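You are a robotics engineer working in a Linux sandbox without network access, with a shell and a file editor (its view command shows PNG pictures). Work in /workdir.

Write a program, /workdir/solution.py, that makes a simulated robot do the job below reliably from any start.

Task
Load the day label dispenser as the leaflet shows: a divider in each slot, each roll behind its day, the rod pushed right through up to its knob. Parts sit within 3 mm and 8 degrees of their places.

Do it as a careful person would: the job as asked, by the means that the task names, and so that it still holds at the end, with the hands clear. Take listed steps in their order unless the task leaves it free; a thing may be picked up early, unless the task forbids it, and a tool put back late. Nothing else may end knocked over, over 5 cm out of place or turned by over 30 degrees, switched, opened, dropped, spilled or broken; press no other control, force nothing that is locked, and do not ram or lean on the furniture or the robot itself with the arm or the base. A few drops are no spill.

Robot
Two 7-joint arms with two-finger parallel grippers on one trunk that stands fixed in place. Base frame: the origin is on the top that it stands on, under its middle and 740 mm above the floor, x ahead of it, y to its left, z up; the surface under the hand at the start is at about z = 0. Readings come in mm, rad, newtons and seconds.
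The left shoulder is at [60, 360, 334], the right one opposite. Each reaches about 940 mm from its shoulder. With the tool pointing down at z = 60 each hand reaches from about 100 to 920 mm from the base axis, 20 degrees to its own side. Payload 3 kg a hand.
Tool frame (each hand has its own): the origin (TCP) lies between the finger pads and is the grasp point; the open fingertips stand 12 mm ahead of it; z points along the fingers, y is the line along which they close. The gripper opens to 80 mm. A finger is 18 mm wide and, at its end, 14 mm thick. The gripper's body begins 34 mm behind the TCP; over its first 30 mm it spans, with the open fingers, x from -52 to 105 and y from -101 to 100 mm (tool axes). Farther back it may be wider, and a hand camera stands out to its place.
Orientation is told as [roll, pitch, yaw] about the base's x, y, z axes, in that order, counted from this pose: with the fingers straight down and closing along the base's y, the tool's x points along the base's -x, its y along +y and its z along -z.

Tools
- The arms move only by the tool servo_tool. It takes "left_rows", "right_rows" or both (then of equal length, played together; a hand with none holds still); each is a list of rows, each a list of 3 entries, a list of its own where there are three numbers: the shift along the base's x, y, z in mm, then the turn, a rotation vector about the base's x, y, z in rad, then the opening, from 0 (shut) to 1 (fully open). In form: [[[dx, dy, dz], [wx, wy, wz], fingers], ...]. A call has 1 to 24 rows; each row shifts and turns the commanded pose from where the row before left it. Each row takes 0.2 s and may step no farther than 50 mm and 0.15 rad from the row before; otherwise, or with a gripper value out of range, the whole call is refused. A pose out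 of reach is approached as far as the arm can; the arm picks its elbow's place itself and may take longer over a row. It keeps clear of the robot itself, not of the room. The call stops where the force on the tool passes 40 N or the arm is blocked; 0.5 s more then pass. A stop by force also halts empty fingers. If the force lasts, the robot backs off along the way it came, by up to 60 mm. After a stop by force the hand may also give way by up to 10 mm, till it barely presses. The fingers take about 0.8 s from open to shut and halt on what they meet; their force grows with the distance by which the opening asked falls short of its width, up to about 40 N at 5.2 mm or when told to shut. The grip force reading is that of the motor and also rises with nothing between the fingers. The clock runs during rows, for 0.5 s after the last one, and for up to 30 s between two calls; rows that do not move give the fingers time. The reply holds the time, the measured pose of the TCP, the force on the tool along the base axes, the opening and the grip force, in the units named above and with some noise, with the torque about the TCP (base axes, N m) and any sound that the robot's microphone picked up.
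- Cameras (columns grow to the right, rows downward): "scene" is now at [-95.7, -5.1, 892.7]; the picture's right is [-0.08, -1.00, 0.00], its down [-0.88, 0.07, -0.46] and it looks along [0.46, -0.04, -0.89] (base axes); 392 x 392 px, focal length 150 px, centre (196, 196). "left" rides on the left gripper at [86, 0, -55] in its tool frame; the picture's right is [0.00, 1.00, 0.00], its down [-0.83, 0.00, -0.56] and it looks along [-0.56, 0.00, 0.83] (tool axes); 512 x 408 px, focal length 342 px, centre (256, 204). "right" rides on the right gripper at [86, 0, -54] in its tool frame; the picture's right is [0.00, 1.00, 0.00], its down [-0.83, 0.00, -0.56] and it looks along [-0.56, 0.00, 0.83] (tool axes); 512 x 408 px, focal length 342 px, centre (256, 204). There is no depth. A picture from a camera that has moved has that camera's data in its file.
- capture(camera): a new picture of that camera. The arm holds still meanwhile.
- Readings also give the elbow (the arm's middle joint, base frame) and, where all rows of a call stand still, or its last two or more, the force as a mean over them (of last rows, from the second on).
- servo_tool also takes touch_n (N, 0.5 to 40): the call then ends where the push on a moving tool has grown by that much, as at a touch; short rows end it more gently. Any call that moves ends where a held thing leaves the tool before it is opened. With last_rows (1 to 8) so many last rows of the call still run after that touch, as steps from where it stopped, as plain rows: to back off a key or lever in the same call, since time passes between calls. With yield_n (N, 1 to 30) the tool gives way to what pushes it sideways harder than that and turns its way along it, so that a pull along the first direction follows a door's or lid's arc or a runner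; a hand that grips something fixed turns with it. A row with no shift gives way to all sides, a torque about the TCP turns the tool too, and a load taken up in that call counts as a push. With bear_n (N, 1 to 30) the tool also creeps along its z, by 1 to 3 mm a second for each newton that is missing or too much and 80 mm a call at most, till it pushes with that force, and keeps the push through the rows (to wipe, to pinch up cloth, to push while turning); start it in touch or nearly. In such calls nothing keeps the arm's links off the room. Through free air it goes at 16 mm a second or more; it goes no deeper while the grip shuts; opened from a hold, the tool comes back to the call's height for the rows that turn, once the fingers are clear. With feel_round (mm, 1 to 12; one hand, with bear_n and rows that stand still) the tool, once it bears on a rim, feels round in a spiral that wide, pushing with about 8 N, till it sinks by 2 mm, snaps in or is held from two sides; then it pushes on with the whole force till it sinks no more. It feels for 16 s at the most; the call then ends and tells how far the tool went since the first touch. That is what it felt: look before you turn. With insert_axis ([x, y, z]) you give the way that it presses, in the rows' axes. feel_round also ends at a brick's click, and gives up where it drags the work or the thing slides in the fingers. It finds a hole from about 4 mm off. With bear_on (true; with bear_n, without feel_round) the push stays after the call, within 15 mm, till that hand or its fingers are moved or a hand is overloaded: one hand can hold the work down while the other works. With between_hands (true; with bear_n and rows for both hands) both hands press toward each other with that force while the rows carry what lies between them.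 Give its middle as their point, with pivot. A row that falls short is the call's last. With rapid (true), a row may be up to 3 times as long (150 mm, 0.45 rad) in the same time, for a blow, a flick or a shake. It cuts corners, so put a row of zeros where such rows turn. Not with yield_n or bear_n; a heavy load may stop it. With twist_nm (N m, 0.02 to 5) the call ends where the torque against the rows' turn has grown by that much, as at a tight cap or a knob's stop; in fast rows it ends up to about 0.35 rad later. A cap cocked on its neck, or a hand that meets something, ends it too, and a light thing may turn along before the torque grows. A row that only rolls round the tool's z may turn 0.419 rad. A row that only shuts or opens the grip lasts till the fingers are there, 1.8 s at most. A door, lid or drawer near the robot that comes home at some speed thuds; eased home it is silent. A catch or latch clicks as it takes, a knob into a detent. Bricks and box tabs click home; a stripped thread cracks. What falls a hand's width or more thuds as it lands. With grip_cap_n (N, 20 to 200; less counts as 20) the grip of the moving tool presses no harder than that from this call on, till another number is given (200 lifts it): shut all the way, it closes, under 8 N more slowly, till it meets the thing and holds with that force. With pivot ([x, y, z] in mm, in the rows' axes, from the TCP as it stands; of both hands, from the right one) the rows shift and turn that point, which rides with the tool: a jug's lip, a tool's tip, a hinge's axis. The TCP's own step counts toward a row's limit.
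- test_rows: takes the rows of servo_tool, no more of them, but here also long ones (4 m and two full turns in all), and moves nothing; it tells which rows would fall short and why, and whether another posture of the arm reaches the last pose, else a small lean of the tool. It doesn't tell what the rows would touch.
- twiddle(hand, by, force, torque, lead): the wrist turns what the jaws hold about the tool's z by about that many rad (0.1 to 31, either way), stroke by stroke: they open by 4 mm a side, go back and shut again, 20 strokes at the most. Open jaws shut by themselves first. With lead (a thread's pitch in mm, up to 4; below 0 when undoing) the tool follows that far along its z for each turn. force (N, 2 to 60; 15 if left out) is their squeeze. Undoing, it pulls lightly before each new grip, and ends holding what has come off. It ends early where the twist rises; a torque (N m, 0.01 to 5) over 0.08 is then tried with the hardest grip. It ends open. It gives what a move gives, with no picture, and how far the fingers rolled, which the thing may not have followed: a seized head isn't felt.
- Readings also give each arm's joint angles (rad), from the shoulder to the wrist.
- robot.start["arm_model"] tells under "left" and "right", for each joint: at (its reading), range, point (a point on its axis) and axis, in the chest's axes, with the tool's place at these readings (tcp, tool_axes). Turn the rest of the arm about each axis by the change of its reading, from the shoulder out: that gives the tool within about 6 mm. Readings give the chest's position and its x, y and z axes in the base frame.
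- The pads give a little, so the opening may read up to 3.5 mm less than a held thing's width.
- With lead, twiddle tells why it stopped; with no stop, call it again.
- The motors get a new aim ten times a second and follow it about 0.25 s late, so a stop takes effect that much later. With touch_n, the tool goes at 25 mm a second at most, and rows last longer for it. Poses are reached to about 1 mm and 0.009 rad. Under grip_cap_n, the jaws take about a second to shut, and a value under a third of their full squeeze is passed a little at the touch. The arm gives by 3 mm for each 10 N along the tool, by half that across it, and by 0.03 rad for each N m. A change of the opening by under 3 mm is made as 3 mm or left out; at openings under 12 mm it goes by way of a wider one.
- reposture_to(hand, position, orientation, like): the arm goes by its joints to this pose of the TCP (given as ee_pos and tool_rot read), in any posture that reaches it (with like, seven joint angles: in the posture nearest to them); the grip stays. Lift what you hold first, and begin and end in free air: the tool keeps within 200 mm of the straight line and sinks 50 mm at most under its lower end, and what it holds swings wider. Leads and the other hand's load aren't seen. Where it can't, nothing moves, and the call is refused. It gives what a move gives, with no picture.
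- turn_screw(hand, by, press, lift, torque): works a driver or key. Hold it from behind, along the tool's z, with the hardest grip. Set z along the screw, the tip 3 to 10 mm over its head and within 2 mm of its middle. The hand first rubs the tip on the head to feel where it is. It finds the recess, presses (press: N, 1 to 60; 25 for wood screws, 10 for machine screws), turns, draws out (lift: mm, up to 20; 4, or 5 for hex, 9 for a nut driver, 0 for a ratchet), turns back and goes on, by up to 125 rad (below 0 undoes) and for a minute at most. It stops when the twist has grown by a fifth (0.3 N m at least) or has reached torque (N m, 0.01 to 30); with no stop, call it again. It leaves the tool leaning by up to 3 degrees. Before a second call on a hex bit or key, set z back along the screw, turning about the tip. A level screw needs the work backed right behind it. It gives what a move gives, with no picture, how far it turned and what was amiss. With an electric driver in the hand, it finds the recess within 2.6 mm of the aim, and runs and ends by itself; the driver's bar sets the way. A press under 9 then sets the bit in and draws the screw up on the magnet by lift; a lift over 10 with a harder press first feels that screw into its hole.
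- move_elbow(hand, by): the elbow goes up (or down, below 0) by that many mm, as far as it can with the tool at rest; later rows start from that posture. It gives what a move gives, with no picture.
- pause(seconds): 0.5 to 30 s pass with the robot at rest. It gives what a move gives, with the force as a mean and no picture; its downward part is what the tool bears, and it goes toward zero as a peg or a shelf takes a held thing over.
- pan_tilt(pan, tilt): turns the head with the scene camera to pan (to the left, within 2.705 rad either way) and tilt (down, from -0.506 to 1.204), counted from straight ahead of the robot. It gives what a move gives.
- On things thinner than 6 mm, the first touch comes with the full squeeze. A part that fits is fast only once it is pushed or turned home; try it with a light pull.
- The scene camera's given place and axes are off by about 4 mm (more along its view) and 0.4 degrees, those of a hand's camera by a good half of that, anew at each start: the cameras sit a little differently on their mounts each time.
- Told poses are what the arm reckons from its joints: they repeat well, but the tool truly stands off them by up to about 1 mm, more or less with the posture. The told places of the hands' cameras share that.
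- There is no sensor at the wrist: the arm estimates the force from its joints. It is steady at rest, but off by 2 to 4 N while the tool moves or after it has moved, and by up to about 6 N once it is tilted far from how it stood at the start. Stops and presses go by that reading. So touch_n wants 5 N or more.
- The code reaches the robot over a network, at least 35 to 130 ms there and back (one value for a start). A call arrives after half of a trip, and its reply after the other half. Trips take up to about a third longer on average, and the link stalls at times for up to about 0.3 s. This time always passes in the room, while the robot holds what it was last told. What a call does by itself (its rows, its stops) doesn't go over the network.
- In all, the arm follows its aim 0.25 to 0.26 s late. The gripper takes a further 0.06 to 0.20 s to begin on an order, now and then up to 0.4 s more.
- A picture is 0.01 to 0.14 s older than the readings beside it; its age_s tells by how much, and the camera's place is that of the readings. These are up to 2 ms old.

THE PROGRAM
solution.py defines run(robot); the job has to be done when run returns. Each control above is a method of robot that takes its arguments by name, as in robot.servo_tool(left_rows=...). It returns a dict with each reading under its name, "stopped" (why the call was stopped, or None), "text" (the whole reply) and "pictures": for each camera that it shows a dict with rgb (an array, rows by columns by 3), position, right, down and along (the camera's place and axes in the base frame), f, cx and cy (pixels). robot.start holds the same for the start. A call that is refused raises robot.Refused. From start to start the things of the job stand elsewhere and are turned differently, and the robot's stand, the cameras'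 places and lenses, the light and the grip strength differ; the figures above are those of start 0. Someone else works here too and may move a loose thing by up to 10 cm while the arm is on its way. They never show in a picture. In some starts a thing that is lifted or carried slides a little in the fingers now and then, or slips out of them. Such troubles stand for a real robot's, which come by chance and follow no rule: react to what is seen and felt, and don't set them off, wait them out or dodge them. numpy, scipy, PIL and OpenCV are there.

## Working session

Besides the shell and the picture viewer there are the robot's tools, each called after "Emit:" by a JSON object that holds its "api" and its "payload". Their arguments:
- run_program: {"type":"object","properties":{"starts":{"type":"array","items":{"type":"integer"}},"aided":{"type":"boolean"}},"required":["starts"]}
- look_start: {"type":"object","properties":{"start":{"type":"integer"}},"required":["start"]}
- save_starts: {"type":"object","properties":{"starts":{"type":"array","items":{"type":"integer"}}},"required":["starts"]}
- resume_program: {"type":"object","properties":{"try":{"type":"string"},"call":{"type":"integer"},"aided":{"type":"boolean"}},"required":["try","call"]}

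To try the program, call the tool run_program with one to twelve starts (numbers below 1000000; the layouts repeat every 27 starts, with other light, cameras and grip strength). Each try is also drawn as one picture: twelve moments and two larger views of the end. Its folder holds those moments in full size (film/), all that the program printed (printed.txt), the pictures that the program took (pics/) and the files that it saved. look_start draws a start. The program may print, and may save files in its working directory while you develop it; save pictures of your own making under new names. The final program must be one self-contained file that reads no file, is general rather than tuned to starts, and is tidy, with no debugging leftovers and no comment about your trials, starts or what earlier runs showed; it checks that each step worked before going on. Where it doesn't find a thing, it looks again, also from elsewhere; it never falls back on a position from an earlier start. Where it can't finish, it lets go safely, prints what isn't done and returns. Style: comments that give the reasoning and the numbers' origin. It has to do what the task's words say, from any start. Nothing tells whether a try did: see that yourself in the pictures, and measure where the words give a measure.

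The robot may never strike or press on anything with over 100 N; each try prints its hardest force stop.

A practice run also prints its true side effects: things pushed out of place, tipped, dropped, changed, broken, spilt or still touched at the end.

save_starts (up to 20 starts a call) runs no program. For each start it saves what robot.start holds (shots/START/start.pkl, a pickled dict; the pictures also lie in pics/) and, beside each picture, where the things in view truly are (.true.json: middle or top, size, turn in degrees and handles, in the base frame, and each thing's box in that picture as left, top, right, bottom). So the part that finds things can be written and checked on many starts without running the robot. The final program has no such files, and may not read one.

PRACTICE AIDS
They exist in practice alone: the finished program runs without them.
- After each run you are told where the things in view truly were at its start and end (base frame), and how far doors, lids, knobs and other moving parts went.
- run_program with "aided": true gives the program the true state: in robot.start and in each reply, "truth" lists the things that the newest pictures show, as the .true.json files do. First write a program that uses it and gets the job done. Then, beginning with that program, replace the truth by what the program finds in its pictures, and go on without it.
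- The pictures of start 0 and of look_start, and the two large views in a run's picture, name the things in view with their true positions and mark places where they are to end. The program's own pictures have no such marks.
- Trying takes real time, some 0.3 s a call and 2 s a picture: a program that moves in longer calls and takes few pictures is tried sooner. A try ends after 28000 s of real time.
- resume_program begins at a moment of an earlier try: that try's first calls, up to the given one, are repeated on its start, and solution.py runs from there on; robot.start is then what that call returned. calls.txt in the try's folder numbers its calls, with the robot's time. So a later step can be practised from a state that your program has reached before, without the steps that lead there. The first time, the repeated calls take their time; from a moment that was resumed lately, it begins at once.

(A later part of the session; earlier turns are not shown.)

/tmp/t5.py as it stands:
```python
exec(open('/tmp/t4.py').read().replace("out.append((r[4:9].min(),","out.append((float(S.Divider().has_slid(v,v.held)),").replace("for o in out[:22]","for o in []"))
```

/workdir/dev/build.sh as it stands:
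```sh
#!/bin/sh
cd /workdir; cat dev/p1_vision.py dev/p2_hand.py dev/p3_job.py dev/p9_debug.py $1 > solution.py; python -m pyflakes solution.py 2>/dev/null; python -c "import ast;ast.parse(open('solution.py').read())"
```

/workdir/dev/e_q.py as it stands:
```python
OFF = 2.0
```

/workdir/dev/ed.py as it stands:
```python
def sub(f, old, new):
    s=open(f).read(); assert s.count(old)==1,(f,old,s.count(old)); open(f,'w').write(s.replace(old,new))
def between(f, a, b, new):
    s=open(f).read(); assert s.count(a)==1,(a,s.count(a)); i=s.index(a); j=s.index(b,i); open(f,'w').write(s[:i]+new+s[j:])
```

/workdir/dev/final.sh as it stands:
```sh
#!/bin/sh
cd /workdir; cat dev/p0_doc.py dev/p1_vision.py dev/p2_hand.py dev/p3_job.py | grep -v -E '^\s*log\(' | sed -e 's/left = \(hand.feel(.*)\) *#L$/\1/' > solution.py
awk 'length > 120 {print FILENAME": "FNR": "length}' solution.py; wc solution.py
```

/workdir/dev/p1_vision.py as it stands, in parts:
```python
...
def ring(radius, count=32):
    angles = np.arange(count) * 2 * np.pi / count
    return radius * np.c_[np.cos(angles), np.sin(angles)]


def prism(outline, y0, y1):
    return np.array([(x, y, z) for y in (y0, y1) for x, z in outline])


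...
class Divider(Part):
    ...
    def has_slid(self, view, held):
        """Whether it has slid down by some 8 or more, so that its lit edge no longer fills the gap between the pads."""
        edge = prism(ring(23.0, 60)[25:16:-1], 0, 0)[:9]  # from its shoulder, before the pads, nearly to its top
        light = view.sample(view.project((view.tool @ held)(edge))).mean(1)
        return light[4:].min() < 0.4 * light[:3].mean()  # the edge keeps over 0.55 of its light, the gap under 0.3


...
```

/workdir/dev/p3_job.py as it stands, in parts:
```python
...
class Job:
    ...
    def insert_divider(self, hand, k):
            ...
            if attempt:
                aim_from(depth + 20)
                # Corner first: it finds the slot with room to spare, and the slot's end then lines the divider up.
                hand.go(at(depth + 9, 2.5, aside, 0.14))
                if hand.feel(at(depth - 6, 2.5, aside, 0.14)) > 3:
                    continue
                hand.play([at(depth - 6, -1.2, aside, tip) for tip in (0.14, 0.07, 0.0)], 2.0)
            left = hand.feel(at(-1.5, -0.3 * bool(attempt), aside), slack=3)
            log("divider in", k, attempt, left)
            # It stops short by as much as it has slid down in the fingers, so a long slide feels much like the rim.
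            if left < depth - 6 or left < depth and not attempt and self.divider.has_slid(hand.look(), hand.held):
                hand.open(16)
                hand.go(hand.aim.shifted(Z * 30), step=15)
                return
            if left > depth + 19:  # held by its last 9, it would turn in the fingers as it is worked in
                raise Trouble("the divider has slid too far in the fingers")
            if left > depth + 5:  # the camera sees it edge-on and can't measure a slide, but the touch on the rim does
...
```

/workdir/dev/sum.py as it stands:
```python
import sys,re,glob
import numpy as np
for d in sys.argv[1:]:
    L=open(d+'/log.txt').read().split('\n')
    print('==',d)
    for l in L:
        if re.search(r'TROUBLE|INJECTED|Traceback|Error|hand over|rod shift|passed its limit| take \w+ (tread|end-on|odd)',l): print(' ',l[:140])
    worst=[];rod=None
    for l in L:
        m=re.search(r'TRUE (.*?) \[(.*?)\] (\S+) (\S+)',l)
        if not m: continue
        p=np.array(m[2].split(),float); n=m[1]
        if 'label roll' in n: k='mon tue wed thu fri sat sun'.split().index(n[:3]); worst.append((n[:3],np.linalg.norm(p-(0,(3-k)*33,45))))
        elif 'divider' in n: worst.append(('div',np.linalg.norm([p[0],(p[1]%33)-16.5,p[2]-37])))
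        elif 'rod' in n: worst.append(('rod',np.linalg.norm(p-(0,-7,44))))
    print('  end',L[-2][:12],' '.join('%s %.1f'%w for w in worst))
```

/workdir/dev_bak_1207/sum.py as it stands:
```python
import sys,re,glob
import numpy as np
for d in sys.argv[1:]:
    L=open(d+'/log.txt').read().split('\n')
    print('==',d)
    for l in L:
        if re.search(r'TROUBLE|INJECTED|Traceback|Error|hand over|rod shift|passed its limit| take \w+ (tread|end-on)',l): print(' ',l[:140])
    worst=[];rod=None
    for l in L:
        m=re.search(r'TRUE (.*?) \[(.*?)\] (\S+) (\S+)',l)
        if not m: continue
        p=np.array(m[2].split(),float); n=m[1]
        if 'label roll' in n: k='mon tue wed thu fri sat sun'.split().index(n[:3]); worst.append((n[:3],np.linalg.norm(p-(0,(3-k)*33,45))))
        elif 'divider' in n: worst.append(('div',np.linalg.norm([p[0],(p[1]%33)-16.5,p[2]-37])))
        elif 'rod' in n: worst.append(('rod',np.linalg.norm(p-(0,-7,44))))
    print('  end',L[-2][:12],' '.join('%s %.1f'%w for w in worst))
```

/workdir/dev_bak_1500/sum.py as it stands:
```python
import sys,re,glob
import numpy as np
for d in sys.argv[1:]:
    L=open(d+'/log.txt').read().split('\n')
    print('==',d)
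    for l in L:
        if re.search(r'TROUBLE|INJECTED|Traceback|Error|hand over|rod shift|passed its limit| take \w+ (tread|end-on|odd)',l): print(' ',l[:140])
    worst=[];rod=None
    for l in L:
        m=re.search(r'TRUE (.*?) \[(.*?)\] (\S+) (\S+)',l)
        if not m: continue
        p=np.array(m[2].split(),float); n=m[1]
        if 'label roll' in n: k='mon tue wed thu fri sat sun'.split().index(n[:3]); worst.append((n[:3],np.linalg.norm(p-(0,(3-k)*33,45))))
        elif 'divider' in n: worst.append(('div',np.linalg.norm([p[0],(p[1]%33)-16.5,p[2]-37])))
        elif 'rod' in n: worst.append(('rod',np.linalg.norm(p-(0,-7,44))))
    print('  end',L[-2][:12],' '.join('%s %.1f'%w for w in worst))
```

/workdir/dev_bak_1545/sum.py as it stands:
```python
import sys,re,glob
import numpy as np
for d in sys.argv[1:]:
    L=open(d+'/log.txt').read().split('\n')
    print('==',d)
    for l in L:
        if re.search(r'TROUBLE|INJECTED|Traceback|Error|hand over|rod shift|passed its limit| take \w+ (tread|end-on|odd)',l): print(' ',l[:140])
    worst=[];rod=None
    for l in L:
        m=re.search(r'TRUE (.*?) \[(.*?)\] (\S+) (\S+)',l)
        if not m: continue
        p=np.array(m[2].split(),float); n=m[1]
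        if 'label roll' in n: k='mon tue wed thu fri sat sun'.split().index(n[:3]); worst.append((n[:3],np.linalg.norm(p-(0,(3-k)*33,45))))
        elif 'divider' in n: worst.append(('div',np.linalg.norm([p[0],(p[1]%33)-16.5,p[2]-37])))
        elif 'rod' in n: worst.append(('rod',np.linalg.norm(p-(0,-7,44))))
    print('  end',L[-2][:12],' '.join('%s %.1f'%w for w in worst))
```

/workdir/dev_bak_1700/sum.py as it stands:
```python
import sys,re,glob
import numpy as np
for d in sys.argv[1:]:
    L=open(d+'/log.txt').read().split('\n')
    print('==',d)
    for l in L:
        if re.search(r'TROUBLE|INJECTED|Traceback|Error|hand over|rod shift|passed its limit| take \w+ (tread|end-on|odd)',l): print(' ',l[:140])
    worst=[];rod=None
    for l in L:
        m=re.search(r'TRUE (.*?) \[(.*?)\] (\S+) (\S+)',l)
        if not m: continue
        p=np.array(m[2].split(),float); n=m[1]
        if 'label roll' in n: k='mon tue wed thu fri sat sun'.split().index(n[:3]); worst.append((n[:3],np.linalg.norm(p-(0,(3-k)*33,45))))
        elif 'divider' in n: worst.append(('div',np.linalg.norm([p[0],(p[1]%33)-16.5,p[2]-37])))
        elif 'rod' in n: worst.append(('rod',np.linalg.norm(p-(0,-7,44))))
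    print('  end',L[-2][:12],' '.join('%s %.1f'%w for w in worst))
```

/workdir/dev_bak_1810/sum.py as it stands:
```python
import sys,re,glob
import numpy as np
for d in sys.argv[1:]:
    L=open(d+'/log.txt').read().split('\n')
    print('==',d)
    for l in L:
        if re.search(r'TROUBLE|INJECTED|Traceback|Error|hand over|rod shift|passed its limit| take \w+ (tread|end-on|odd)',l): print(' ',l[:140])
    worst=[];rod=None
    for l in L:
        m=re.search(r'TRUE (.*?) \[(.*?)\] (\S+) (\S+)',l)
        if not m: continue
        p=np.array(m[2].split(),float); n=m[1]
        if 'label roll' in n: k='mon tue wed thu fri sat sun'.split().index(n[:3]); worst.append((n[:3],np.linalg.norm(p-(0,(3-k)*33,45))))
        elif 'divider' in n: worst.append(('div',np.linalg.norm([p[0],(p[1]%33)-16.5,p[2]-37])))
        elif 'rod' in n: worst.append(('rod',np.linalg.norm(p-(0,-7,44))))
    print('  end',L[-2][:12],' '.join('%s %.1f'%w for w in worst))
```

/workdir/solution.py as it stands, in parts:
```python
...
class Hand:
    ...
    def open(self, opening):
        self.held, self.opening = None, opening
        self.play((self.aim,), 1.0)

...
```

Emit:
{"api": "run_program", "payload": {"starts": [315,316,305,308], "aided": true}}

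```text
start 315: the program ran to its end; ended at 225 s after 193 calls; force stops 0; side effects: none; picture: runs/066_start315/film.png
truly, at the start (base frame, mm): day label dispenser middle [358.0, -74.0, 33.0], turned -88.0 degrees; monday label roll middle [357.0, 198.0, 31.0], turned -90.0 degrees; tuesday label roll middle [232.0, 186.0, 31.0], turned -90.0 degrees; wednesday label roll middle [234.0, 313.0, 31.0], turned -18.0 degrees; thursday label roll middle [357.0, 136.0, 31.0], turned -90.0 degrees; friday label roll middle [232.0, 244.0, 31.0], turned -90.0 degrees; saturday label roll middle [357.0, 260.0, 31.0], turned -90.0 degrees; sunday label roll middle [232.0, 128.0, 31.0], turned -90.0 degrees; roll divider middle [232.0, -295.0, 36.0], turned -90.0 degrees; roll divider middle [232.0, -345.0, 36.0], turned -90.0 degrees; roll divider middle [347.0, -395.0, 36.0], turned -90.0 degrees; dispenser rod middle [339.0, -518.0, 17.0], turned 160.0 degrees; day label leaflet middle [597.0, -90.0, 133.0], turned -90.0 degrees; black divider tray middle [327.0, -395.0, 10.0], turned -90.0 degrees; white roll tray middle [327.0, 215.0, 6.0], turned -90.0 degrees
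truly, at the end (base frame, mm): day label dispenser middle [358.0, -74.0, 33.0], turned -88.0 degrees; monday label roll middle [357.0, 198.0, 31.0], turned -90.0 degrees; tuesday label roll middle [232.0, 186.0, 31.0], turned -90.0 degrees; wednesday label roll middle [234.0, 313.0, 31.0], turned -18.0 degrees; thursday label roll middle [357.0, 136.0, 31.0], turned -90.0 degrees; friday label roll middle [232.0, 244.0, 31.0], turned -90.0 degrees; saturday label roll middle [357.0, 260.0, 31.0], turned -90.0 degrees; sunday label roll middle [232.0, 128.0, 31.0], turned -90.0 degrees; dispenser rod middle [339.0, -518.0, 17.0], turned 160.0 degrees; black divider tray middle [327.0, -395.0, 10.0], turned -90.0 degrees; white roll tray middle [327.0, 215.0, 6.0], turned -90.0 degrees

start 316: the program ran to its end; ended at 243 s after 218 calls; force stops 0; side effects: none; picture: runs/066_start316/film.png
truly, at the start (base frame, mm): day label dispenser middle [367.0, 11.0, 33.0], turned -101.0 degrees; monday label roll middle [357.0, 298.0, 31.0], turned -90.0 degrees; tuesday label roll middle [232.0, 286.0, 31.0], turned -90.0 degrees; wednesday label roll middle [232.0, 402.0, 31.0], turned -90.0 degrees; thursday label roll middle [357.0, 236.0, 31.0], turned -90.0 degrees; friday label roll middle [232.0, 344.0, 31.0], turned -90.0 degrees; saturday label roll middle [357.0, 360.0, 31.0], turned -90.0 degrees; sunday label roll middle [232.0, 228.0, 31.0], turned -90.0 degrees; roll divider middle [232.0, -245.0, 36.0], turned -90.0 degrees; roll divider middle [232.0, -295.0, 36.0], turned -90.0 degrees; dispenser rod middle [320.0, -413.0, 14.0], turned -164.0 degrees; day label leaflet middle [597.0, 10.0, 133.0], turned -90.0 degrees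; white roll tray middle [327.0, 315.0, 6.0], turned -90.0 degrees; black divider tray middle [327.0, -295.0, 10.0], turned -90.0 degrees
truly, at the end (base frame, mm): day label dispenser middle [367.0, 11.0, 33.0], turned -101.0 degrees; monday label roll middle [357.0, 298.0, 31.0], turned -90.0 degrees; tuesday label roll middle [232.0, 286.0, 31.0], turned -90.0 degrees; wednesday label roll middle [232.0, 402.0, 31.0], turned -90.0 degrees; thursday label roll middle [357.0, 236.0, 31.0], turned -90.0 degrees; friday label roll middle [232.0, 344.0, 31.0], turned -90.0 degrees; saturday label roll middle [357.0, 360.0, 31.0], turned -90.0 degrees; sunday label roll middle [232.0, 228.0, 31.0], turned -90.0 degrees; dispenser rod middle [320.0, -413.0, 14.0], turned -164.0 degrees; white roll tray middle [327.0, 315.0, 6.0], turned -90.0 degrees; black divider tray middle [327.0, -295.0, 10.0], turned -90.0 degrees

start 305: the program ran to its end; ended at 250 s after 215 calls; force stops 0; side effects: none; picture: runs/066_start305/film.png
truly, at the start (base frame, mm): day label dispenser middle [306.0, -88.0, 33.0], turned -105.0 degrees; monday label roll middle [357.0, 198.0, 31.0], turned -90.0 degrees; tuesday label roll middle [232.0, 186.0, 31.0], turned -90.0 degrees; wednesday label roll middle [232.0, 302.0, 31.0], turned -90.0 degrees; thursday label roll middle [357.0, 136.0, 31.0], turned -90.0 degrees; friday label roll middle [232.0, 244.0, 31.0], turned -90.0 degrees; saturday label roll middle [357.0, 260.0, 31.0], turned -90.0 degrees; sunday label roll middle [232.0, 128.0, 31.0], turned -90.0 degrees; roll divider middle [232.0, -295.0, 36.0], turned -90.0 degrees; roll divider middle [232.0, -345.0, 36.0], turned -90.0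 degrees; roll divider middle [347.0, -295.0, 36.0], turned -90.0 degrees; roll divider middle [347.0, -345.0, 36.0], turned -90.0 degrees; roll divider middle [347.0, -395.0, 36.0], turned -90.0 degrees; dispenser rod middle [243.0, -493.0, 17.0], turned -11.0 degrees; day label leaflet middle [597.0, -90.0, 133.0], turned -90.0 degrees; black divider tray middle [327.0, -395.0, 10.0], turned -90.0 degrees
truly, at the end (base frame, mm): day label dispenser middle [306.0, -88.0, 33.0], turned -105.0 degrees; monday label roll middle [357.0, 198.0, 31.0], turned -90.0 degrees; tuesday label roll middle [232.0, 186.0, 31.0], turned -90.0 degrees; wednesday label roll middle [232.0, 302.0, 31.0], turned -90.0 degrees; thursday label roll middle [357.0, 136.0, 31.0], turned -90.0 degrees; friday label roll middle [232.0, 244.0, 31.0], turned -90.0 degrees; saturday label roll middle [357.0, 260.0, 31.0], turned -90.0 degrees; sunday label roll middle [232.0, 128.0, 31.0], turned -90.0 degrees; dispenser rod middle [243.0, -493.0, 17.0], turned -11.0 degrees; black divider tray middle [327.0, -395.0, 10.0], turned -90.0 degrees; white roll tray middle [327.0, 215.0, 6.0], turned -90.0 degrees

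start 308: the program ran to its end; ended at 226 s after 194 calls; force stops 0; side effects: none; picture: runs/066_start308/film.png
truly, at the start (base frame, mm): day label dispenser middle [369.0, 18.0, 33.0], turned -97.0 degrees; monday label roll middle [357.0, 298.0, 31.0], turned -90.0 degrees; tuesday label roll middle [232.0, 286.0, 31.0], turned -90.0 degrees; wednesday label roll middle [232.0, 402.0, 31.0], turned -90.0 degrees; thursday label roll middle [357.0, 236.0, 31.0], turned -90.0 degrees; friday label roll middle [232.0, 344.0, 31.0], turned -90.0 degrees; saturday label roll middle [357.0, 360.0, 31.0], turned -90.0 degrees; sunday label roll middle [232.0, 228.0, 31.0], turned -90.0 degrees; roll divider middle [232.0, -195.0, 36.0], turned -90.0 degrees; roll divider middle [232.0, -245.0, 36.0], turned -90.0 degrees; roll divider middle [232.0, -295.0, 36.0], turned -90.0 degrees; roll divider middle [347.0, -195.0, 36.0], turned -90.0 degrees; roll divider middle [347.0, -245.0, 36.0], turned -90.0 degrees; roll divider middle [347.0, -295.0, 36.0], turned -90.0 degrees; dispenser rod middle [327.0, -370.0, 18.0], turned -180.0 degrees; day label leaflet middle [597.0, 10.0, 133.0], turned -90.0 degrees
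truly, at the end (base frame, mm): day label dispenser middle [369.0, 18.0, 33.0], turned -97.0 degrees; monday label roll middle [357.0, 298.0, 31.0], turned -90.0 degrees; tuesday label roll middle [232.0, 286.0, 31.0], turned -90.0 degrees; wednesday label roll middle [232.0, 402.0, 31.0], turned -90.0 degrees; thursday label roll middle [357.0, 236.0, 31.0], turned -90.0 degrees; friday label roll middle [232.0, 344.0, 31.0], turned -90.0 degrees; saturday label roll middle [357.0, 360.0, 31.0], turned -90.0 degrees; sunday label roll middle [232.0, 228.0, 31.0], turned -90.0 degrees; dispenser rod middle [327.0, -370.0, 18.0], turned -180.0 degrees; white roll tray middle [327.0, 315.0, 6.0], turned -90.0 degrees; black divider tray middle [327.0, -295.0, 10.0], turned -90.0 degrees
```

```bash
cd /workdir; for d in runs/066_*/; do echo == $d; grep -E "INJECTED|divider in|TROUBLE|passed its|Error" $d/log.txt | sed -e 's/^\[[0-9]* [0-9]*s\] //; s/INJECTED //; s/divider in/in/' | cut -c1-70 | tr '\n' ';'; echo; python dev/sum.py $d | tail -1; done
```

```text
== runs/066_start305/
slide 20 True;in 0 0 45.82;TROUBLE the divider has slid too far in the fingers;in 0 0 2.05;slide 21.50 True;in 1 0 22.58;has_slid True;slide 19 True;in 2 0 20.66;has_slid True;slide 22.50 True;in 3 0 22.72;has_slid True;slide 17 True;in 4 0 42.52;in 4 1 4.95;slide 20.50 True;in 5 0 45.19;TROUBLE the divider has slid too far in the fingers;in 5 0 1.57;
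  end [215 250s]   mon 193.9 tue 234.9 wed 371.9 thu 230.7 fri 373.6 sat 418.5 sun 319.2 div 1.0 div 0.1 div 0.2 div 0.7 div 0.6 div 0.4 rod 403.0
== runs/066_start308/
slide 20 True;in 0 0 20.97;has_slid True;slide 21.50 True;in 1 0 47.06;TROUBLE the divider has slid too far in the fingers;in 1 0 2.12;slide 19 True;in 2 0 20.04;has_slid True;slide 22.50 True;in 3 0 23.38;has_slid True;slide 17 True;in 4 0 17.85;slide 20.50 True;in 5 0 21.91;has_slid True;
  end [194 226s]   mon 186.2 tue 255.3 wed 382.9 thu 220.4 fri 386.9 sat 409.0 sun 337.1 div 0.5 div 0.7 div 0.6 div 0.5 div 0.8 div 0.6 rod 384.1
== runs/066_start315/
slide 20 True;in 0 0 44.76;in 0 1 5.00;slide 21.50 True;in 1 0 25.22;has_slid True;slide 19 True;in 2 0 19.90;slide 22.50 True;in 3 0 23.39;has_slid True;slide 17 True;in 4 0 21.16;has_slid True;slide 20.50 True;in 5 0 44.99;in 5 1 4.90;
  end [193 225s]   mon 173.5 tue 234.9 wed 377.6 thu 210.4 fri 376.3 sat 400.1 sun 331.1 div 0.7 div 0.2 div 0.8 div 1.2 div 0.2 div 0.4 rod 439.0
== runs/066_start316/
slide 20 True;in 0 0 46.62;TROUBLE the divider has slid too far in the fingers;in 0 0 1.72;slide 21.50 True;in 1 0 23.61;has_slid True;slide 19 True;in 2 0 20.23;has_slid True;slide 22.50 True;in 3 0 45.37;TROUBLE the divider has slid too far in the fingers;in 3 0 1.36;slide 17 True;in 4 0 24.04;has_slid True;slide 20.50 True;in 5 0 43.00;in 5 1 9.76;
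  end [218 243s]   mon 195.5 tue 263.4 wed 390.3 thu 227.8 fri 392.0 sat 415.7 sun 339.8 div 0.4 div 0.3 div 0.8 div 0.8 div 0.8 div 1.4 rod 420.1
```

```bash
cd /workdir/dev; python - <<'E'
from ed import *
sub('p1_vision.py','''        edge = prism(ring(23.0, 60)[25:16:-1], 0, 0)[:9]  # from its shoulder, before the pads, nearly to its top
''','''        angles = np.radians(np.arange(60, 10, -6))  # along its rounded edge, from before the pads nearly to its top
        edge = 23.0 * np.c_[-np.sin(angles), 0 * angles, np.cos(angles)]
''')
E
cd ..; sh dev/build.sh dev/e_q.py; python /tmp/t5.py; sh dev/final.sh; python -c "import ast;ast.parse(open('solution.py').read())"; grep -n "def insert_divider" -A38 solution.py | tail -17; cp solution.py final_v2.py; cp -r dev dev_bak_1900
```

```text
556
-30 -10 18 [1. 1. 1. 1.]
-10 -7 1 [1. 1. 1. 1.]
-5 -3.5 5 [0. 0. 0. 0.]
-3.5 -2 115 [0. 0. 0. 0.]
-2 5 417 [0. 0. 0. 0.]
 1641 11265 86929 solution.py
1196-            # It stops short by as much as it has slid down in the fingers, so a long slide feels much like the rim.
1197-            if left < depth - 6 or left < depth and not attempt and self.divider.has_slid(hand.look(), hand.held):
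1198-                hand.open(16)
1199-                hand.go(hand.aim.shifted(Z * 30), step=15)
1200-                return
1201-            if left > depth + 19:  # held by its last 9, it would turn in the fingers as it is worked in
1202-                raise Trouble("the divider has slid too far in the fingers")
1203-            if left > depth + 5:  # the camera sees it edge-on and can't measure a slide, but the touch on the rim does
1204-                hand.held = hand.held @ Pose(-Z * (left - depth - 2))
1205-        raise Trouble("the divider doesn't go into its slot")
1206-
1207-    def regrip_divider(self, hand):
1208-        """Stands the held divider on the counter, which squares it, and grips it afresh. It can't fall meanwhile."""
1209-        pose = self.dispenser @ Pose(SPARE_PLACE + Z * DIVIDER_FOOT)
1210-        at = pose @ hand.grip.pose
1211-        hand.go(hand.above(at), at.shifted(Z * 30), step=30)
1212-        hand.feel(at.shifted(-Z * 2), 6)
```

Emit:
{"api": "run_program", "payload": {"starts": [324,325,326,330,333,335,339,342,343,344,346,348]}}

```text
start 324: the program ran to its end; ended at 535 s after 447 calls; force stops 0; side effects: none; picture: runs/067_start324/film.png
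truly, at the start (base frame, mm): day label dispenser middle [375.0, -80.0, 33.0], turned -88.0 degrees; monday label roll middle [351.0, 199.0, 31.0], turned -90.0 degrees; tuesday label roll middle [226.0, 187.0, 31.0], turned -90.0 degrees; wednesday label roll middle [225.0, 303.0, 31.0], turned -90.0 degrees; thursday label roll middle [351.0, 137.0, 31.0], turned -90.0 degrees; friday label roll middle [226.0, 245.0, 31.0], turned -90.0 degrees; saturday label roll middle [351.0, 261.0, 31.0], turned -90.0 degrees; sunday label roll middle [226.0, 129.0, 31.0], turned -90.0 degrees; roll divider middle [232.0, -345.0, 36.0], turned -90.0 degrees; roll divider middle [347.0, -345.0, 36.0], turned -90.0 degrees; dispenser rod middle [327.0, -470.0, 18.0], turned 180.0 degrees; day label leaflet middle [597.0, -90.0, 133.0], turned -90.0 degrees; black divider tray middle [327.0, -395.0, 10.0], turned -90.0 degrees; white roll tray middle [321.0, 216.0, 6.0], turned -90.0 degrees
truly, at the end (base frame, mm): day label dispenser middle [374.0, -77.0, 33.0], turned -88.0 degrees; monday label roll middle [380.0, 24.0, 45.0], turned -88.0 degrees; tuesday label roll middle [381.0, -10.0, 45.0], turned -88.0 degrees; wednesday label roll middle [382.0, -43.0, 45.0], turned -88.0 degrees; thursday label roll middle [383.0, -76.0, 45.0], turned -88.0 degrees; friday label roll middle [382.0, -109.0, 45.0], turned -88.0 degrees; saturday label roll middle [385.0, -143.0, 45.0], turned -88.0 degrees; sunday label roll middle [386.0, -176.0, 45.0], turned -88.0 degrees; roll divider middle [383.0, -93.0, 37.0], turned -88.0 degrees; roll divider middle [385.0, -159.0, 37.0], turned -88.0 degrees; roll divider middle [382.0, -60.0, 37.0], turned -88.0 degrees; roll divider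 middle [385.0, -126.0, 37.0], turned -88.0 degrees; dispenser rod middle [382.0, -83.0, 44.0], turned -88.0 degrees; black divider tray middle [327.0, -394.0, 10.0], turned -90.0 degrees; white roll tray middle [321.0, 216.0, 6.0], turned -90.0 degrees
The dispenser is loaded.

start 325: the program ran to its end; ended at 575 s after 492 calls; force stops 0; side effects: none; picture: runs/067_start325/film.png
truly, at the start (base frame, mm): day label dispenser middle [333.0, -83.0, 33.0], turned -99.0 degrees; monday label roll middle [357.0, 198.0, 31.0], turned -90.0 degrees; tuesday label roll middle [232.0, 186.0, 31.0], turned -90.0 degrees; wednesday label roll middle [232.0, 302.0, 31.0], turned -90.0 degrees; thursday label roll middle [357.0, 136.0, 31.0], turned -90.0 degrees; friday label roll middle [232.0, 244.0, 31.0], turned -90.0 degrees; saturday label roll middle [357.0, 260.0, 31.0], turned -90.0 degrees; sunday label roll middle [232.0, 128.0, 31.0], turned -90.0 degrees; roll divider middle [232.0, -295.0, 36.0], turned -90.0 degrees; roll divider middle [232.0, -345.0, 36.0], turned -90.0 degrees; roll divider middle [232.0, -395.0, 36.0], turned -90.0 degrees; roll divider middle [347.0, -295.0, 36.0], turned -90.0 degrees; roll divider middle [347.0, -345.0, 36.0], turned -90.0 degrees; roll divider middle [347.0, -395.0, 36.0], turned -90.0 degrees; dispenser rod middle [327.0, -470.0, 18.0], turned -180.0 degrees; day label leaflet middle [597.0, -90.0, 133.0], turned -90.0 degrees
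truly, at the end (base frame, mm): day label dispenser middle [333.0, -83.0, 33.0], turned -99.0 degrees; monday label roll middle [355.0, 13.0, 45.0], turned -99.0 degrees; tuesday label roll middle [353.0, -20.0, 45.0], turned -99.0 degrees; wednesday label roll middle [344.0, -52.0, 45.0], turned -99.0 degrees; thursday label roll middle [340.0, -85.0, 45.0], turned -99.0 degrees; friday label roll middle [335.0, -118.0, 45.0], turned -99.0 degrees; saturday label roll middle [331.0, -151.0, 45.0], turned -99.0 degrees; sunday label roll middle [326.0, -182.0, 45.0], turned -99.0 degrees; roll divider middle [338.0, -101.0, 37.0], turned -99.0 degrees; roll divider middle [329.0, -166.0, 37.0], turned -99.0 degrees; roll divider middle [344.0, -69.0, 37.0], turned -99.0 degrees; roll divider middle [333.0, -133.0, 37.0], turned -99.0 degrees; dispenser rod middle [340.0, -92.0, 44.0], turned -99.0 degrees; black divider tray middle [327.0, -393.0, 10.0], turned -90.0 degrees; white roll tray middle [327.0, 215.0, 6.0], turned -90.0 degrees
The dispenser is loaded.

start 326: the program ran to its end; ended at 587 s after 511 calls; force stops 0; side effects: none; picture: runs/067_start326/film.png
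truly, at the start (base frame, mm): day label dispenser middle [304.0, -98.0, 33.0], turned -94.0 degrees; monday label roll middle [357.0, 198.0, 31.0], turned -90.0 degrees; tuesday label roll middle [232.0, 186.0, 31.0], turned -90.0 degrees; wednesday label roll middle [232.0, 302.0, 31.0], turned -90.0 degrees; thursday label roll middle [357.0, 136.0, 31.0], turned -90.0 degrees; friday label roll middle [232.0, 244.0, 31.0], turned -90.0 degrees; saturday label roll middle [357.0, 260.0, 31.0], turned -90.0 degrees; sunday label roll middle [232.0, 128.0, 31.0], turned -90.0 degrees; roll divider middle [232.0, -295.0, 36.0], turned -90.0 degrees; roll divider middle [232.0, -345.0, 36.0], turned -90.0 degrees; roll divider middle [232.0, -395.0, 36.0], turned -90.0 degrees; roll divider middle [347.0, -295.0, 36.0], turned -90.0 degrees; roll divider middle [347.0, -345.0, 36.0], turned -90.0 degrees; roll divider middle [347.0, -395.0, 36.0], turned -90.0 degrees; dispenser rod middle [327.0, -470.0, 18.0], turned -180.0 degrees; day label leaflet middle [597.0, -90.0, 133.0], turned -90.0 degrees
truly, at the end (base frame, mm): day label dispenser middle [304.0, -98.0, 33.0], turned -94.0 degrees; monday label roll middle [322.0, 0.0, 45.0], turned -94.0 degrees; tuesday label roll middle [319.0, -33.0, 45.0], turned -94.0 degrees; wednesday label roll middle [316.0, -66.0, 45.0], turned -94.0 degrees; thursday label roll middle [312.0, -98.0, 45.0], turned -94.0 degrees; friday label roll middle [310.0, -132.0, 45.0], turned -93.0 degrees; saturday label roll middle [308.0, -164.0, 45.0], turned -94.0 degrees; sunday label roll middle [305.0, -198.0, 45.0], turned -94.0 degrees; roll divider middle [311.0, -115.0, 37.0], turned -94.0 degrees; roll divider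 middle [306.0, -181.0, 37.0], turned -94.0 degrees; roll divider middle [313.0, -83.0, 37.0], turned -94.0 degrees; roll divider middle [309.0, -148.0, 37.0], turned -94.0 degrees; dispenser rod middle [312.0, -106.0, 44.0], turned -94.0 degrees; black divider tray middle [327.0, -394.0, 10.0], turned -90.0 degrees; white roll tray middle [327.0, 215.0, 6.0], turned -90.0 degrees
Trouble: the part slipped out of the fingers.
Trouble: the part slipped out of the fingers.
The dispenser is loaded.

start 330: the program ran to its end; ended at 535 s after 463 calls; force stops 0; side effects: none; picture: runs/067_start330/film.png
truly, at the start (base frame, mm): day label dispenser middle [291.0, -86.0, 33.0], turned -105.0 degrees; monday label roll middle [357.0, 198.0, 31.0], turned -90.0 degrees; tuesday label roll middle [232.0, 186.0, 31.0], turned -90.0 degrees; wednesday label roll middle [232.0, 302.0, 31.0], turned -90.0 degrees; thursday label roll middle [357.0, 136.0, 31.0], turned -90.0 degrees; friday label roll middle [232.0, 244.0, 31.0], turned -90.0 degrees; saturday label roll middle [357.0, 260.0, 31.0], turned -90.0 degrees; sunday label roll middle [232.0, 128.0, 31.0], turned -90.0 degrees; roll divider middle [232.0, -295.0, 36.0], turned -90.0 degrees; roll divider middle [232.0, -345.0, 36.0], turned -90.0 degrees; roll divider middle [232.0, -395.0, 36.0], turned -90.0 degrees; roll divider middle [347.0, -295.0, 36.0], turned -90.0 degrees; roll divider middle [347.0, -345.0, 36.0], turned -90.0 degrees; roll divider middle [347.0, -395.0, 36.0], turned -90.0 degrees; dispenser rod middle [327.0, -470.0, 18.0], turned -180.0 degrees; day label leaflet middle [598.0, -75.0, 133.0], turned -90.0 degrees
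truly, at the end (base frame, mm): day label dispenser middle [279.0, -83.0, 33.0], turned -99.0 degrees; monday label roll middle [305.0, 13.0, 45.0], turned -101.0 degrees; tuesday label roll middle [298.0, -19.0, 45.0], turned -101.0 degrees; wednesday label roll middle [293.0, -52.0, 45.0], turned -101.0 degrees; thursday label roll middle [288.0, -85.0, 45.0], turned -100.0 degrees; friday label roll middle [282.0, -117.0, 45.0], turned -100.0 degrees; saturday label roll middle [278.0, -150.0, 45.0], turned -100.0 degrees; sunday label roll middle [269.0, -182.0, 45.0], turned -100.0 degrees; roll divider middle [290.0, -69.0, 37.0], turned -100.0 degrees; roll divider middle [274.0, -166.0, 37.0], turned -99.0 degrees; roll divider middle [284.0, -101.0, 37.0], turned -99.0 degrees; roll divider middle [279.0, -133.0, 37.0], turned -99.0 degrees; dispenser rod middle [285.0, -91.0, 44.0], turned -100.0 degrees; black divider tray middle [327.0, -395.0, 10.0], turned -90.0 degrees; white roll tray middle [327.0, 215.0, 6.0], turned -90.0 degrees
The dispenser is loaded.

start 333: the program ran to its end; ended at 491 s after 425 calls; force stops 0; side effects: none; picture: runs/067_start333/film.png
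truly, at the start (base frame, mm): day label dispenser middle [377.0, -99.0, 33.0], turned -97.0 degrees; monday label roll middle [357.0, 198.0, 31.0], turned -90.0 degrees; tuesday label roll middle [232.0, 186.0, 31.0], turned -90.0 degrees; wednesday label roll middle [232.0, 302.0, 31.0], turned -90.0 degrees; thursday label roll middle [357.0, 136.0, 31.0], turned -90.0 degrees; friday label roll middle [232.0, 244.0, 31.0], turned -90.0 degrees; saturday label roll middle [357.0, 260.0, 31.0], turned -90.0 degrees; sunday label roll middle [232.0, 128.0, 31.0], turned -90.0 degrees; roll divider middle [232.0, -295.0, 36.0], turned -90.0 degrees; roll divider middle [232.0, -345.0, 36.0], turned -90.0 degrees; roll divider middle [232.0, -395.0, 36.0], turned -90.0 degrees; roll divider middle [347.0, -295.0, 36.0], turned -90.0 degrees; roll divider middle [347.0, -345.0, 36.0], turned -90.0 degrees; roll divider middle [347.0, -395.0, 36.0], turned -90.0 degrees; dispenser rod middle [265.0, -517.0, 17.0], turned 43.0 degrees; day label leaflet middle [597.0, -90.0, 133.0], turned -90.0 degrees
truly, at the end (base frame, mm): day label dispenser middle [377.0, -99.0, 33.0], turned -97.0 degrees; monday label roll middle [399.0, -3.0, 45.0], turned -98.0 degrees; tuesday label roll middle [395.0, -36.0, 45.0], turned -97.0 degrees; wednesday label roll middle [390.0, -69.0, 45.0], turned -97.0 degrees; thursday label roll middle [384.0, -101.0, 45.0], turned -98.0 degrees; friday label roll middle [379.0, -133.0, 45.0], turned -98.0 degrees; saturday label roll middle [375.0, -166.0, 45.0], turned -98.0 degrees; sunday label roll middle [373.0, -199.0, 45.0], turned -98.0 degrees; roll divider middle [387.0, -84.0, 37.0], turned -97.0 degrees; roll divider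 middle [374.0, -182.0, 37.0], turned -97.0 degrees; roll divider middle [383.0, -117.0, 37.0], turned -97.0 degrees; roll divider middle [379.0, -149.0, 37.0], turned -97.0 degrees; dispenser rod middle [384.0, -108.0, 44.0], turned -97.0 degrees; black divider tray middle [327.0, -396.0, 10.0], turned -90.0 degrees; white roll tray middle [327.0, 215.0, 6.0], turned -90.0 degrees
The dispenser is loaded.

start 335: the program ran to its end; ended at 456 s after 410 calls; force stops 0; side effects: none; picture: runs/067_start335/film.png
truly, at the start (base frame, mm): day label dispenser middle [369.0, 18.0, 33.0], turned -97.0 degrees; monday label roll middle [357.0, 298.0, 31.0], turned -90.0 degrees; tuesday label roll middle [232.0, 286.0, 31.0], turned -90.0 degrees; wednesday label roll middle [232.0, 402.0, 31.0], turned -90.0 degrees; thursday label roll middle [357.0, 236.0, 31.0], turned -90.0 degrees; friday label roll middle [232.0, 344.0, 31.0], turned -90.0 degrees; saturday label roll middle [357.0, 360.0, 31.0], turned -90.0 degrees; sunday label roll middle [232.0, 228.0, 31.0], turned -90.0 degrees; roll divider middle [232.0, -245.0, 36.0], turned -90.0 degrees; roll divider middle [232.0, -295.0, 36.0], turned -90.0 degrees; roll divider middle [347.0, -245.0, 36.0], turned -90.0 degrees; roll divider middle [347.0, -295.0, 36.0], turned -90.0 degrees; dispenser rod middle [327.0, -370.0, 18.0], turned 180.0 degrees; day label leaflet middle [597.0, 10.0, 133.0], turned -90.0 degrees; white roll tray middle [327.0, 315.0, 6.0], turned -90.0 degrees; black divider tray middle [327.0, -295.0, 10.0], turned -90.0 degrees
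truly, at the end (base frame, mm): day label dispenser middle [369.0, 18.0, 33.0], turned -97.0 degrees; monday label roll middle [390.0, 115.0, 45.0], turned -97.0 degrees; tuesday label roll middle [386.0, 82.0, 45.0], turned -97.0 degrees; wednesday label roll middle [382.0, 48.0, 45.0], turned -97.0 degrees; thursday label roll middle [378.0, 17.0, 45.0], turned -98.0 degrees; friday label roll middle [372.0, -16.0, 45.0], turned -98.0 degrees; saturday label roll middle [369.0, -48.0, 45.0], turned -97.0 degrees; sunday label roll middle [366.0, -81.0, 45.0], turned -97.0 degrees; roll divider middle [379.0, 33.0, 37.0], turned -97.0 degrees; roll divider middle [367.0, -65.0, 37.0], turned -97.0 degrees; roll divider middle [375.0, 0.0, 37.0], turned -97.0 degrees; roll divider middle [371.0, -32.0, 37.0], turned -97.0 degrees; dispenser rod middle [377.0, 10.0, 44.0], turned -97.0 degrees; white roll tray middle [327.0, 315.0, 6.0], turned -90.0 degrees; black divider tray middle [327.0, -295.0, 10.0], turned -90.0 degrees
The dispenser is loaded.

start 339: the program ran to its end; ended at 552 s after 473 calls; force stops 0; side effects: none; picture: runs/067_start339/film.png
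truly, at the start (base frame, mm): day label dispenser middle [349.0, -6.0, 33.0], turned -92.0 degrees; monday label roll middle [340.0, 302.0, 31.0], turned -92.0 degrees; tuesday label roll middle [215.0, 293.0, 31.0], turned -92.0 degrees; wednesday label roll middle [218.0, 409.0, 31.0], turned -92.0 degrees; thursday label roll middle [339.0, 240.0, 31.0], turned -92.0 degrees; friday label roll middle [217.0, 351.0, 31.0], turned -92.0 degrees; saturday label roll middle [342.0, 364.0, 31.0], turned -92.0 degrees; sunday label roll middle [213.0, 235.0, 31.0], turned -92.0 degrees; roll divider middle [232.0, -195.0, 36.0], turned -90.0 degrees; roll divider middle [232.0, -245.0, 36.0], turned -90.0 degrees; roll divider middle [232.0, -295.0, 36.0], turned -90.0 degrees; roll divider middle [347.0, -295.0, 36.0], turned -90.0 degrees; dispenser rod middle [327.0, -370.0, 18.0], turned -180.0 degrees; day label leaflet middle [597.0, 10.0, 133.0], turned -90.0 degrees; white roll tray middle [311.0, 319.0, 6.0], turned -92.0 degrees; black divider tray middle [327.0, -295.0, 10.0], turned -90.0 degrees
truly, at the end (base frame, mm): day label dispenser middle [349.0, -6.0, 33.0], turned -92.0 degrees; monday label roll middle [362.0, 92.0, 45.0], turned -92.0 degrees; tuesday label roll middle [360.0, 58.0, 45.0], turned -93.0 degrees; wednesday label roll middle [359.0, 25.0, 45.0], turned -93.0 degrees; thursday label roll middle [358.0, -6.0, 45.0], turned -92.0 degrees; friday label roll middle [355.0, -40.0, 45.0], turned -92.0 degrees; saturday label roll middle [355.0, -73.0, 45.0], turned -92.0 degrees; sunday label roll middle [351.0, -106.0, 45.0], turned -93.0 degrees; roll divider middle [356.0, -23.0, 37.0], turned -92.0 degrees; roll divider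 middle [355.0, -56.0, 37.0], turned -92.0 degrees; roll divider middle [357.0, 10.0, 37.0], turned -92.0 degrees; roll divider middle [353.0, -89.0, 37.0], turned -92.0 degrees; dispenser rod middle [357.0, -14.0, 44.0], turned -92.0 degrees; white roll tray middle [311.0, 319.0, 6.0], turned -92.0 degrees; black divider tray middle [327.0, -297.0, 10.0], turned -90.0 degrees
Trouble: the part slipped out of the fingers.
The dispenser is loaded.

start 342: the program ran to its end; ended at 506 s after 427 calls; force stops 0; side effects: none; picture: runs/067_start342/film.png
truly, at the start (base frame, mm): day label dispenser middle [358.0, -74.0, 33.0], turned -88.0 degrees; monday label roll middle [357.0, 198.0, 31.0], turned -90.0 degrees; tuesday label roll middle [232.0, 186.0, 31.0], turned -90.0 degrees; wednesday label roll middle [234.0, 313.0, 31.0], turned -18.0 degrees; thursday label roll middle [357.0, 136.0, 31.0], turned -90.0 degrees; friday label roll middle [232.0, 244.0, 31.0], turned -90.0 degrees; saturday label roll middle [357.0, 260.0, 31.0], turned -90.0 degrees; sunday label roll middle [232.0, 128.0, 31.0], turned -90.0 degrees; roll divider middle [232.0, -295.0, 36.0], turned -90.0 degrees; roll divider middle [232.0, -345.0, 36.0], turned -90.0 degrees; roll divider middle [232.0, -395.0, 36.0], turned -90.0 degrees; roll divider middle [347.0, -295.0, 36.0], turned -90.0 degrees; roll divider middle [347.0, -345.0, 36.0], turned -90.0 degrees; roll divider middle [347.0, -395.0, 36.0], turned -90.0 degrees; dispenser rod middle [339.0, -518.0, 17.0], turned 160.0 degrees; day label leaflet middle [597.0, -90.0, 133.0], turned -90.0 degrees
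truly, at the end (base frame, mm): day label dispenser middle [358.0, -73.0, 33.0], turned -88.0 degrees; monday label roll middle [364.0, 26.0, 45.0], turned -88.0 degrees; tuesday label roll middle [364.0, -8.0, 45.0], turned -88.0 degrees; wednesday label roll middle [365.0, -40.0, 45.0], turned -88.0 degrees; thursday label roll middle [367.0, -74.0, 45.0], turned -88.0 degrees; friday label roll middle [368.0, -105.0, 45.0], turned -88.0 degrees; saturday label roll middle [368.0, -139.0, 45.0], turned -88.0 degrees; sunday label roll middle [370.0, -172.0, 45.0], turned -88.0 degrees; roll divider middle [366.0, -90.0, 37.0], turned -88.0 degrees; roll divider middle [369.0, -155.0, 37.0], turned -88.0 degrees; roll divider middle [365.0, -57.0, 37.0], turned -88.0 degrees; roll divider middle [367.0, -123.0, 37.0], turned -88.0 degrees; dispenser rod middle [367.0, -80.0, 44.0], turned -88.0 degrees; black divider tray middle [328.0, -393.0, 10.0], turned -90.0 degrees; white roll tray middle [327.0, 215.0, 6.0], turned -90.0 degrees
The dispenser is loaded.

start 343: the program ran to its end; ended at 480 s after 441 calls; force stops 0; side effects: none; picture: runs/067_start343/film.png
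truly, at the start (base frame, mm): day label dispenser middle [367.0, 11.0, 33.0], turned -101.0 degrees; monday label roll middle [357.0, 298.0, 31.0], turned -90.0 degrees; tuesday label roll middle [232.0, 286.0, 31.0], turned -90.0 degrees; wednesday label roll middle [232.0, 402.0, 31.0], turned -90.0 degrees; thursday label roll middle [357.0, 236.0, 31.0], turned -90.0 degrees; friday label roll middle [232.0, 344.0, 31.0], turned -90.0 degrees; saturday label roll middle [357.0, 360.0, 31.0], turned -90.0 degrees; sunday label roll middle [232.0, 228.0, 31.0], turned -90.0 degrees; roll divider middle [232.0, -195.0, 36.0], turned -90.0 degrees; roll divider middle [232.0, -245.0, 36.0], turned -90.0 degrees; roll divider middle [232.0, -295.0, 36.0], turned -90.0 degrees; roll divider middle [347.0, -245.0, 36.0], turned -90.0 degrees; roll divider middle [347.0, -295.0, 36.0], turned -90.0 degrees; dispenser rod middle [320.0, -413.0, 14.0], turned -164.0 degrees; day label leaflet middle [597.0, 10.0, 133.0], turned -90.0 degrees; white roll tray middle [327.0, 315.0, 6.0], turned -90.0 degrees
truly, at the end (base frame, mm): day label dispenser middle [367.0, 11.0, 33.0], turned -101.0 degrees; monday label roll middle [394.0, 106.0, 45.0], turned -101.0 degrees; tuesday label roll middle [387.0, 73.0, 45.0], turned -102.0 degrees; wednesday label roll middle [382.0, 41.0, 45.0], turned -102.0 degrees; thursday label roll middle [375.0, 10.0, 45.0], turned -101.0 degrees; friday label roll middle [369.0, -23.0, 45.0], turned -101.0 degrees; saturday label roll middle [363.0, -55.0, 45.0], turned -101.0 degrees; sunday label roll middle [357.0, -88.0, 45.0], turned -101.0 degrees; roll divider middle [372.0, -7.0, 37.0], turned -101.0 degrees; roll divider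 middle [365.0, -39.0, 37.0], turned -101.0 degrees; roll divider middle [379.0, 26.0, 37.0], turned -101.0 degrees; roll divider middle [359.0, -71.0, 37.0], turned -101.0 degrees; dispenser rod middle [373.0, 3.0, 44.0], turned -101.0 degrees; white roll tray middle [327.0, 315.0, 6.0], turned -90.0 degrees; black divider tray middle [332.0, -297.0, 10.0], turned -86.0 degrees
The dispenser is loaded.

start 344: the program ran to its end; ended at 554 s after 471 calls; force stops 0; side effects: none; picture: runs/067_start344/film.png
truly, at the start (base frame, mm): day label dispenser middle [355.0, -89.0, 33.0], turned -107.0 degrees; monday label roll middle [357.0, 198.0, 31.0], turned -90.0 degrees; tuesday label roll middle [232.0, 186.0, 31.0], turned -90.0 degrees; wednesday label roll middle [232.0, 302.0, 31.0], turned -90.0 degrees; thursday label roll middle [357.0, 136.0, 31.0], turned -90.0 degrees; friday label roll middle [232.0, 244.0, 31.0], turned -90.0 degrees; saturday label roll middle [357.0, 260.0, 31.0], turned -90.0 degrees; sunday label roll middle [232.0, 128.0, 31.0], turned -90.0 degrees; roll divider middle [232.0, -295.0, 36.0], turned -90.0 degrees; roll divider middle [232.0, -345.0, 36.0], turned -90.0 degrees; roll divider middle [347.0, -295.0, 36.0], turned -90.0 degrees; roll divider middle [347.0, -345.0, 36.0], turned -90.0 degrees; roll divider middle [347.0, -395.0, 36.0], turned -90.0 degrees; dispenser rod middle [335.0, -532.0, 17.0], turned -162.0 degrees; day label leaflet middle [597.0, -90.0, 133.0], turned -90.0 degrees; white roll tray middle [327.0, 215.0, 6.0], turned -90.0 degrees
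truly, at the end (base frame, mm): day label dispenser middle [356.0, -89.0, 33.0], turned -107.0 degrees; monday label roll middle [392.0, 3.0, 45.0], turned -107.0 degrees; tuesday label roll middle [382.0, -27.0, 45.0], turned -106.0 degrees; wednesday label roll middle [373.0, -60.0, 45.0], turned -107.0 degrees; thursday label roll middle [365.0, -92.0, 45.0], turned -107.0 degrees; friday label roll middle [354.0, -124.0, 45.0], turned -107.0 degrees; saturday label roll middle [344.0, -155.0, 45.0], turned -107.0 degrees; sunday label roll middle [336.0, -187.0, 45.0], turned -107.0 degrees; roll divider middle [368.0, -75.0, 37.0], turned -107.0 degrees; roll divider middle [350.0, -138.0, 37.0], turned -107.0 degrees; roll divider middle [359.0, -107.0, 37.0], turned -107.0 degrees; roll divider middle [340.0, -170.0, 37.0], turned -107.0 degrees; dispenser rod middle [362.0, -98.0, 44.0], turned -107.0 degrees; black divider tray middle [327.0, -399.0, 10.0], turned -89.0 degrees; white roll tray middle [327.0, 215.0, 6.0], turned -90.0 degrees
Trouble: the fingers missed the part.
The dispenser is loaded.

start 346: the program ran to its end; ended at 462 s after 422 calls; force stops 0; side effects: none; picture: runs/067_start346/film.png
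truly, at the start (base frame, mm): day label dispenser middle [349.0, -73.0, 33.0], turned -92.0 degrees; monday label roll middle [357.0, 198.0, 31.0], turned -90.0 degrees; tuesday label roll middle [232.0, 186.0, 31.0], turned -90.0 degrees; wednesday label roll middle [232.0, 302.0, 31.0], turned -90.0 degrees; thursday label roll middle [357.0, 136.0, 31.0], turned -90.0 degrees; friday label roll middle [232.0, 244.0, 31.0], turned -90.0 degrees; saturday label roll middle [357.0, 260.0, 31.0], turned -90.0 degrees; sunday label roll middle [232.0, 128.0, 31.0], turned -90.0 degrees; roll divider middle [232.0, -295.0, 36.0], turned -90.0 degrees; roll divider middle [232.0, -345.0, 36.0], turned -90.0 degrees; roll divider middle [232.0, -395.0, 36.0], turned -90.0 degrees; roll divider middle [347.0, -295.0, 36.0], turned -90.0 degrees; roll divider middle [347.0, -345.0, 36.0], turned -90.0 degrees; roll divider middle [347.0, -395.0, 36.0], turned -90.0 degrees; dispenser rod middle [327.0, -470.0, 18.0], turned 180.0 degrees; day label leaflet middle [597.0, -90.0, 133.0], turned -90.0 degrees
truly, at the end (base frame, mm): day label dispenser middle [349.0, -73.0, 33.0], turned -92.0 degrees; monday label roll middle [361.0, 26.0, 45.0], turned -92.0 degrees; tuesday label roll middle [361.0, -8.0, 45.0], turned -92.0 degrees; wednesday label roll middle [358.0, -40.0, 45.0], turned -92.0 degrees; thursday label roll middle [357.0, -74.0, 45.0], turned -92.0 degrees; friday label roll middle [358.0, -106.0, 45.0], turned -92.0 degrees; saturday label roll middle [356.0, -139.0, 45.0], turned -92.0 degrees; sunday label roll middle [354.0, -172.0, 45.0], turned -92.0 degrees; roll divider middle [358.0, -90.0, 37.0], turned -92.0 degrees; roll divider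 middle [355.0, -156.0, 37.0], turned -92.0 degrees; roll divider middle [359.0, -57.0, 37.0], turned -92.0 degrees; roll divider middle [356.0, -122.0, 37.0], turned -92.0 degrees; dispenser rod middle [358.0, -80.0, 44.0], turned -92.0 degrees; black divider tray middle [327.0, -396.0, 10.0], turned -90.0 degrees; white roll tray middle [327.0, 215.0, 6.0], turned -90.0 degrees
The dispenser is loaded.

start 348: the program ran to its end; ended at 514 s after 451 calls; force stops 0; side effects: none; picture: runs/067_start348/film.png
truly, at the start (base frame, mm): day label dispenser middle [341.0, -82.0, 33.0], turned -99.0 degrees; monday label roll middle [357.0, 198.0, 31.0], turned -90.0 degrees; tuesday label roll middle [232.0, 186.0, 31.0], turned -90.0 degrees; wednesday label roll middle [232.0, 302.0, 31.0], turned -90.0 degrees; thursday label roll middle [357.0, 136.0, 31.0], turned -90.0 degrees; friday label roll middle [232.0, 244.0, 31.0], turned -90.0 degrees; saturday label roll middle [357.0, 260.0, 31.0], turned -90.0 degrees; sunday label roll middle [232.0, 128.0, 31.0], turned -90.0 degrees; roll divider middle [232.0, -295.0, 36.0], turned -90.0 degrees; roll divider middle [232.0, -345.0, 36.0], turned -90.0 degrees; roll divider middle [347.0, -295.0, 36.0], turned -90.0 degrees; roll divider middle [347.0, -345.0, 36.0], turned -90.0 degrees; roll divider middle [347.0, -395.0, 36.0], turned -90.0 degrees; dispenser rod middle [327.0, -470.0, 18.0], turned -180.0 degrees; day label leaflet middle [597.0, -90.0, 133.0], turned -90.0 degrees; white roll tray middle [327.0, 215.0, 6.0], turned -90.0 degrees
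truly, at the end (base frame, mm): day label dispenser middle [341.0, -82.0, 33.0], turned -99.0 degrees; monday label roll middle [365.0, 14.0, 45.0], turned -99.0 degrees; tuesday label roll middle [360.0, -18.0, 45.0], turned -99.0 degrees; wednesday label roll middle [355.0, -51.0, 45.0], turned -99.0 degrees; thursday label roll middle [350.0, -83.0, 45.0], turned -99.0 degrees; friday label roll middle [344.0, -116.0, 45.0], turned -99.0 degrees; saturday label roll middle [339.0, -148.0, 45.0], turned -99.0 degrees; sunday label roll middle [332.0, -181.0, 45.0], turned -99.0 degrees; roll divider middle [352.0, -68.0, 37.0], turned -99.0 degrees; roll divider middle [341.0, -132.0, 37.0], turned -99.0 degrees; roll divider middle [346.0, -100.0, 37.0], turned -99.0 degrees; roll divider middle [335.0, -165.0, 37.0], turned -99.0 degrees; dispenser rod middle [347.0, -91.0, 44.0], turned -99.0 degrees; black divider tray middle [327.0, -395.0, 10.0], turned -90.0 degrees; white roll tray middle [327.0, 215.0, 6.0], turned -90.0 degrees
The dispenser is loaded.
```

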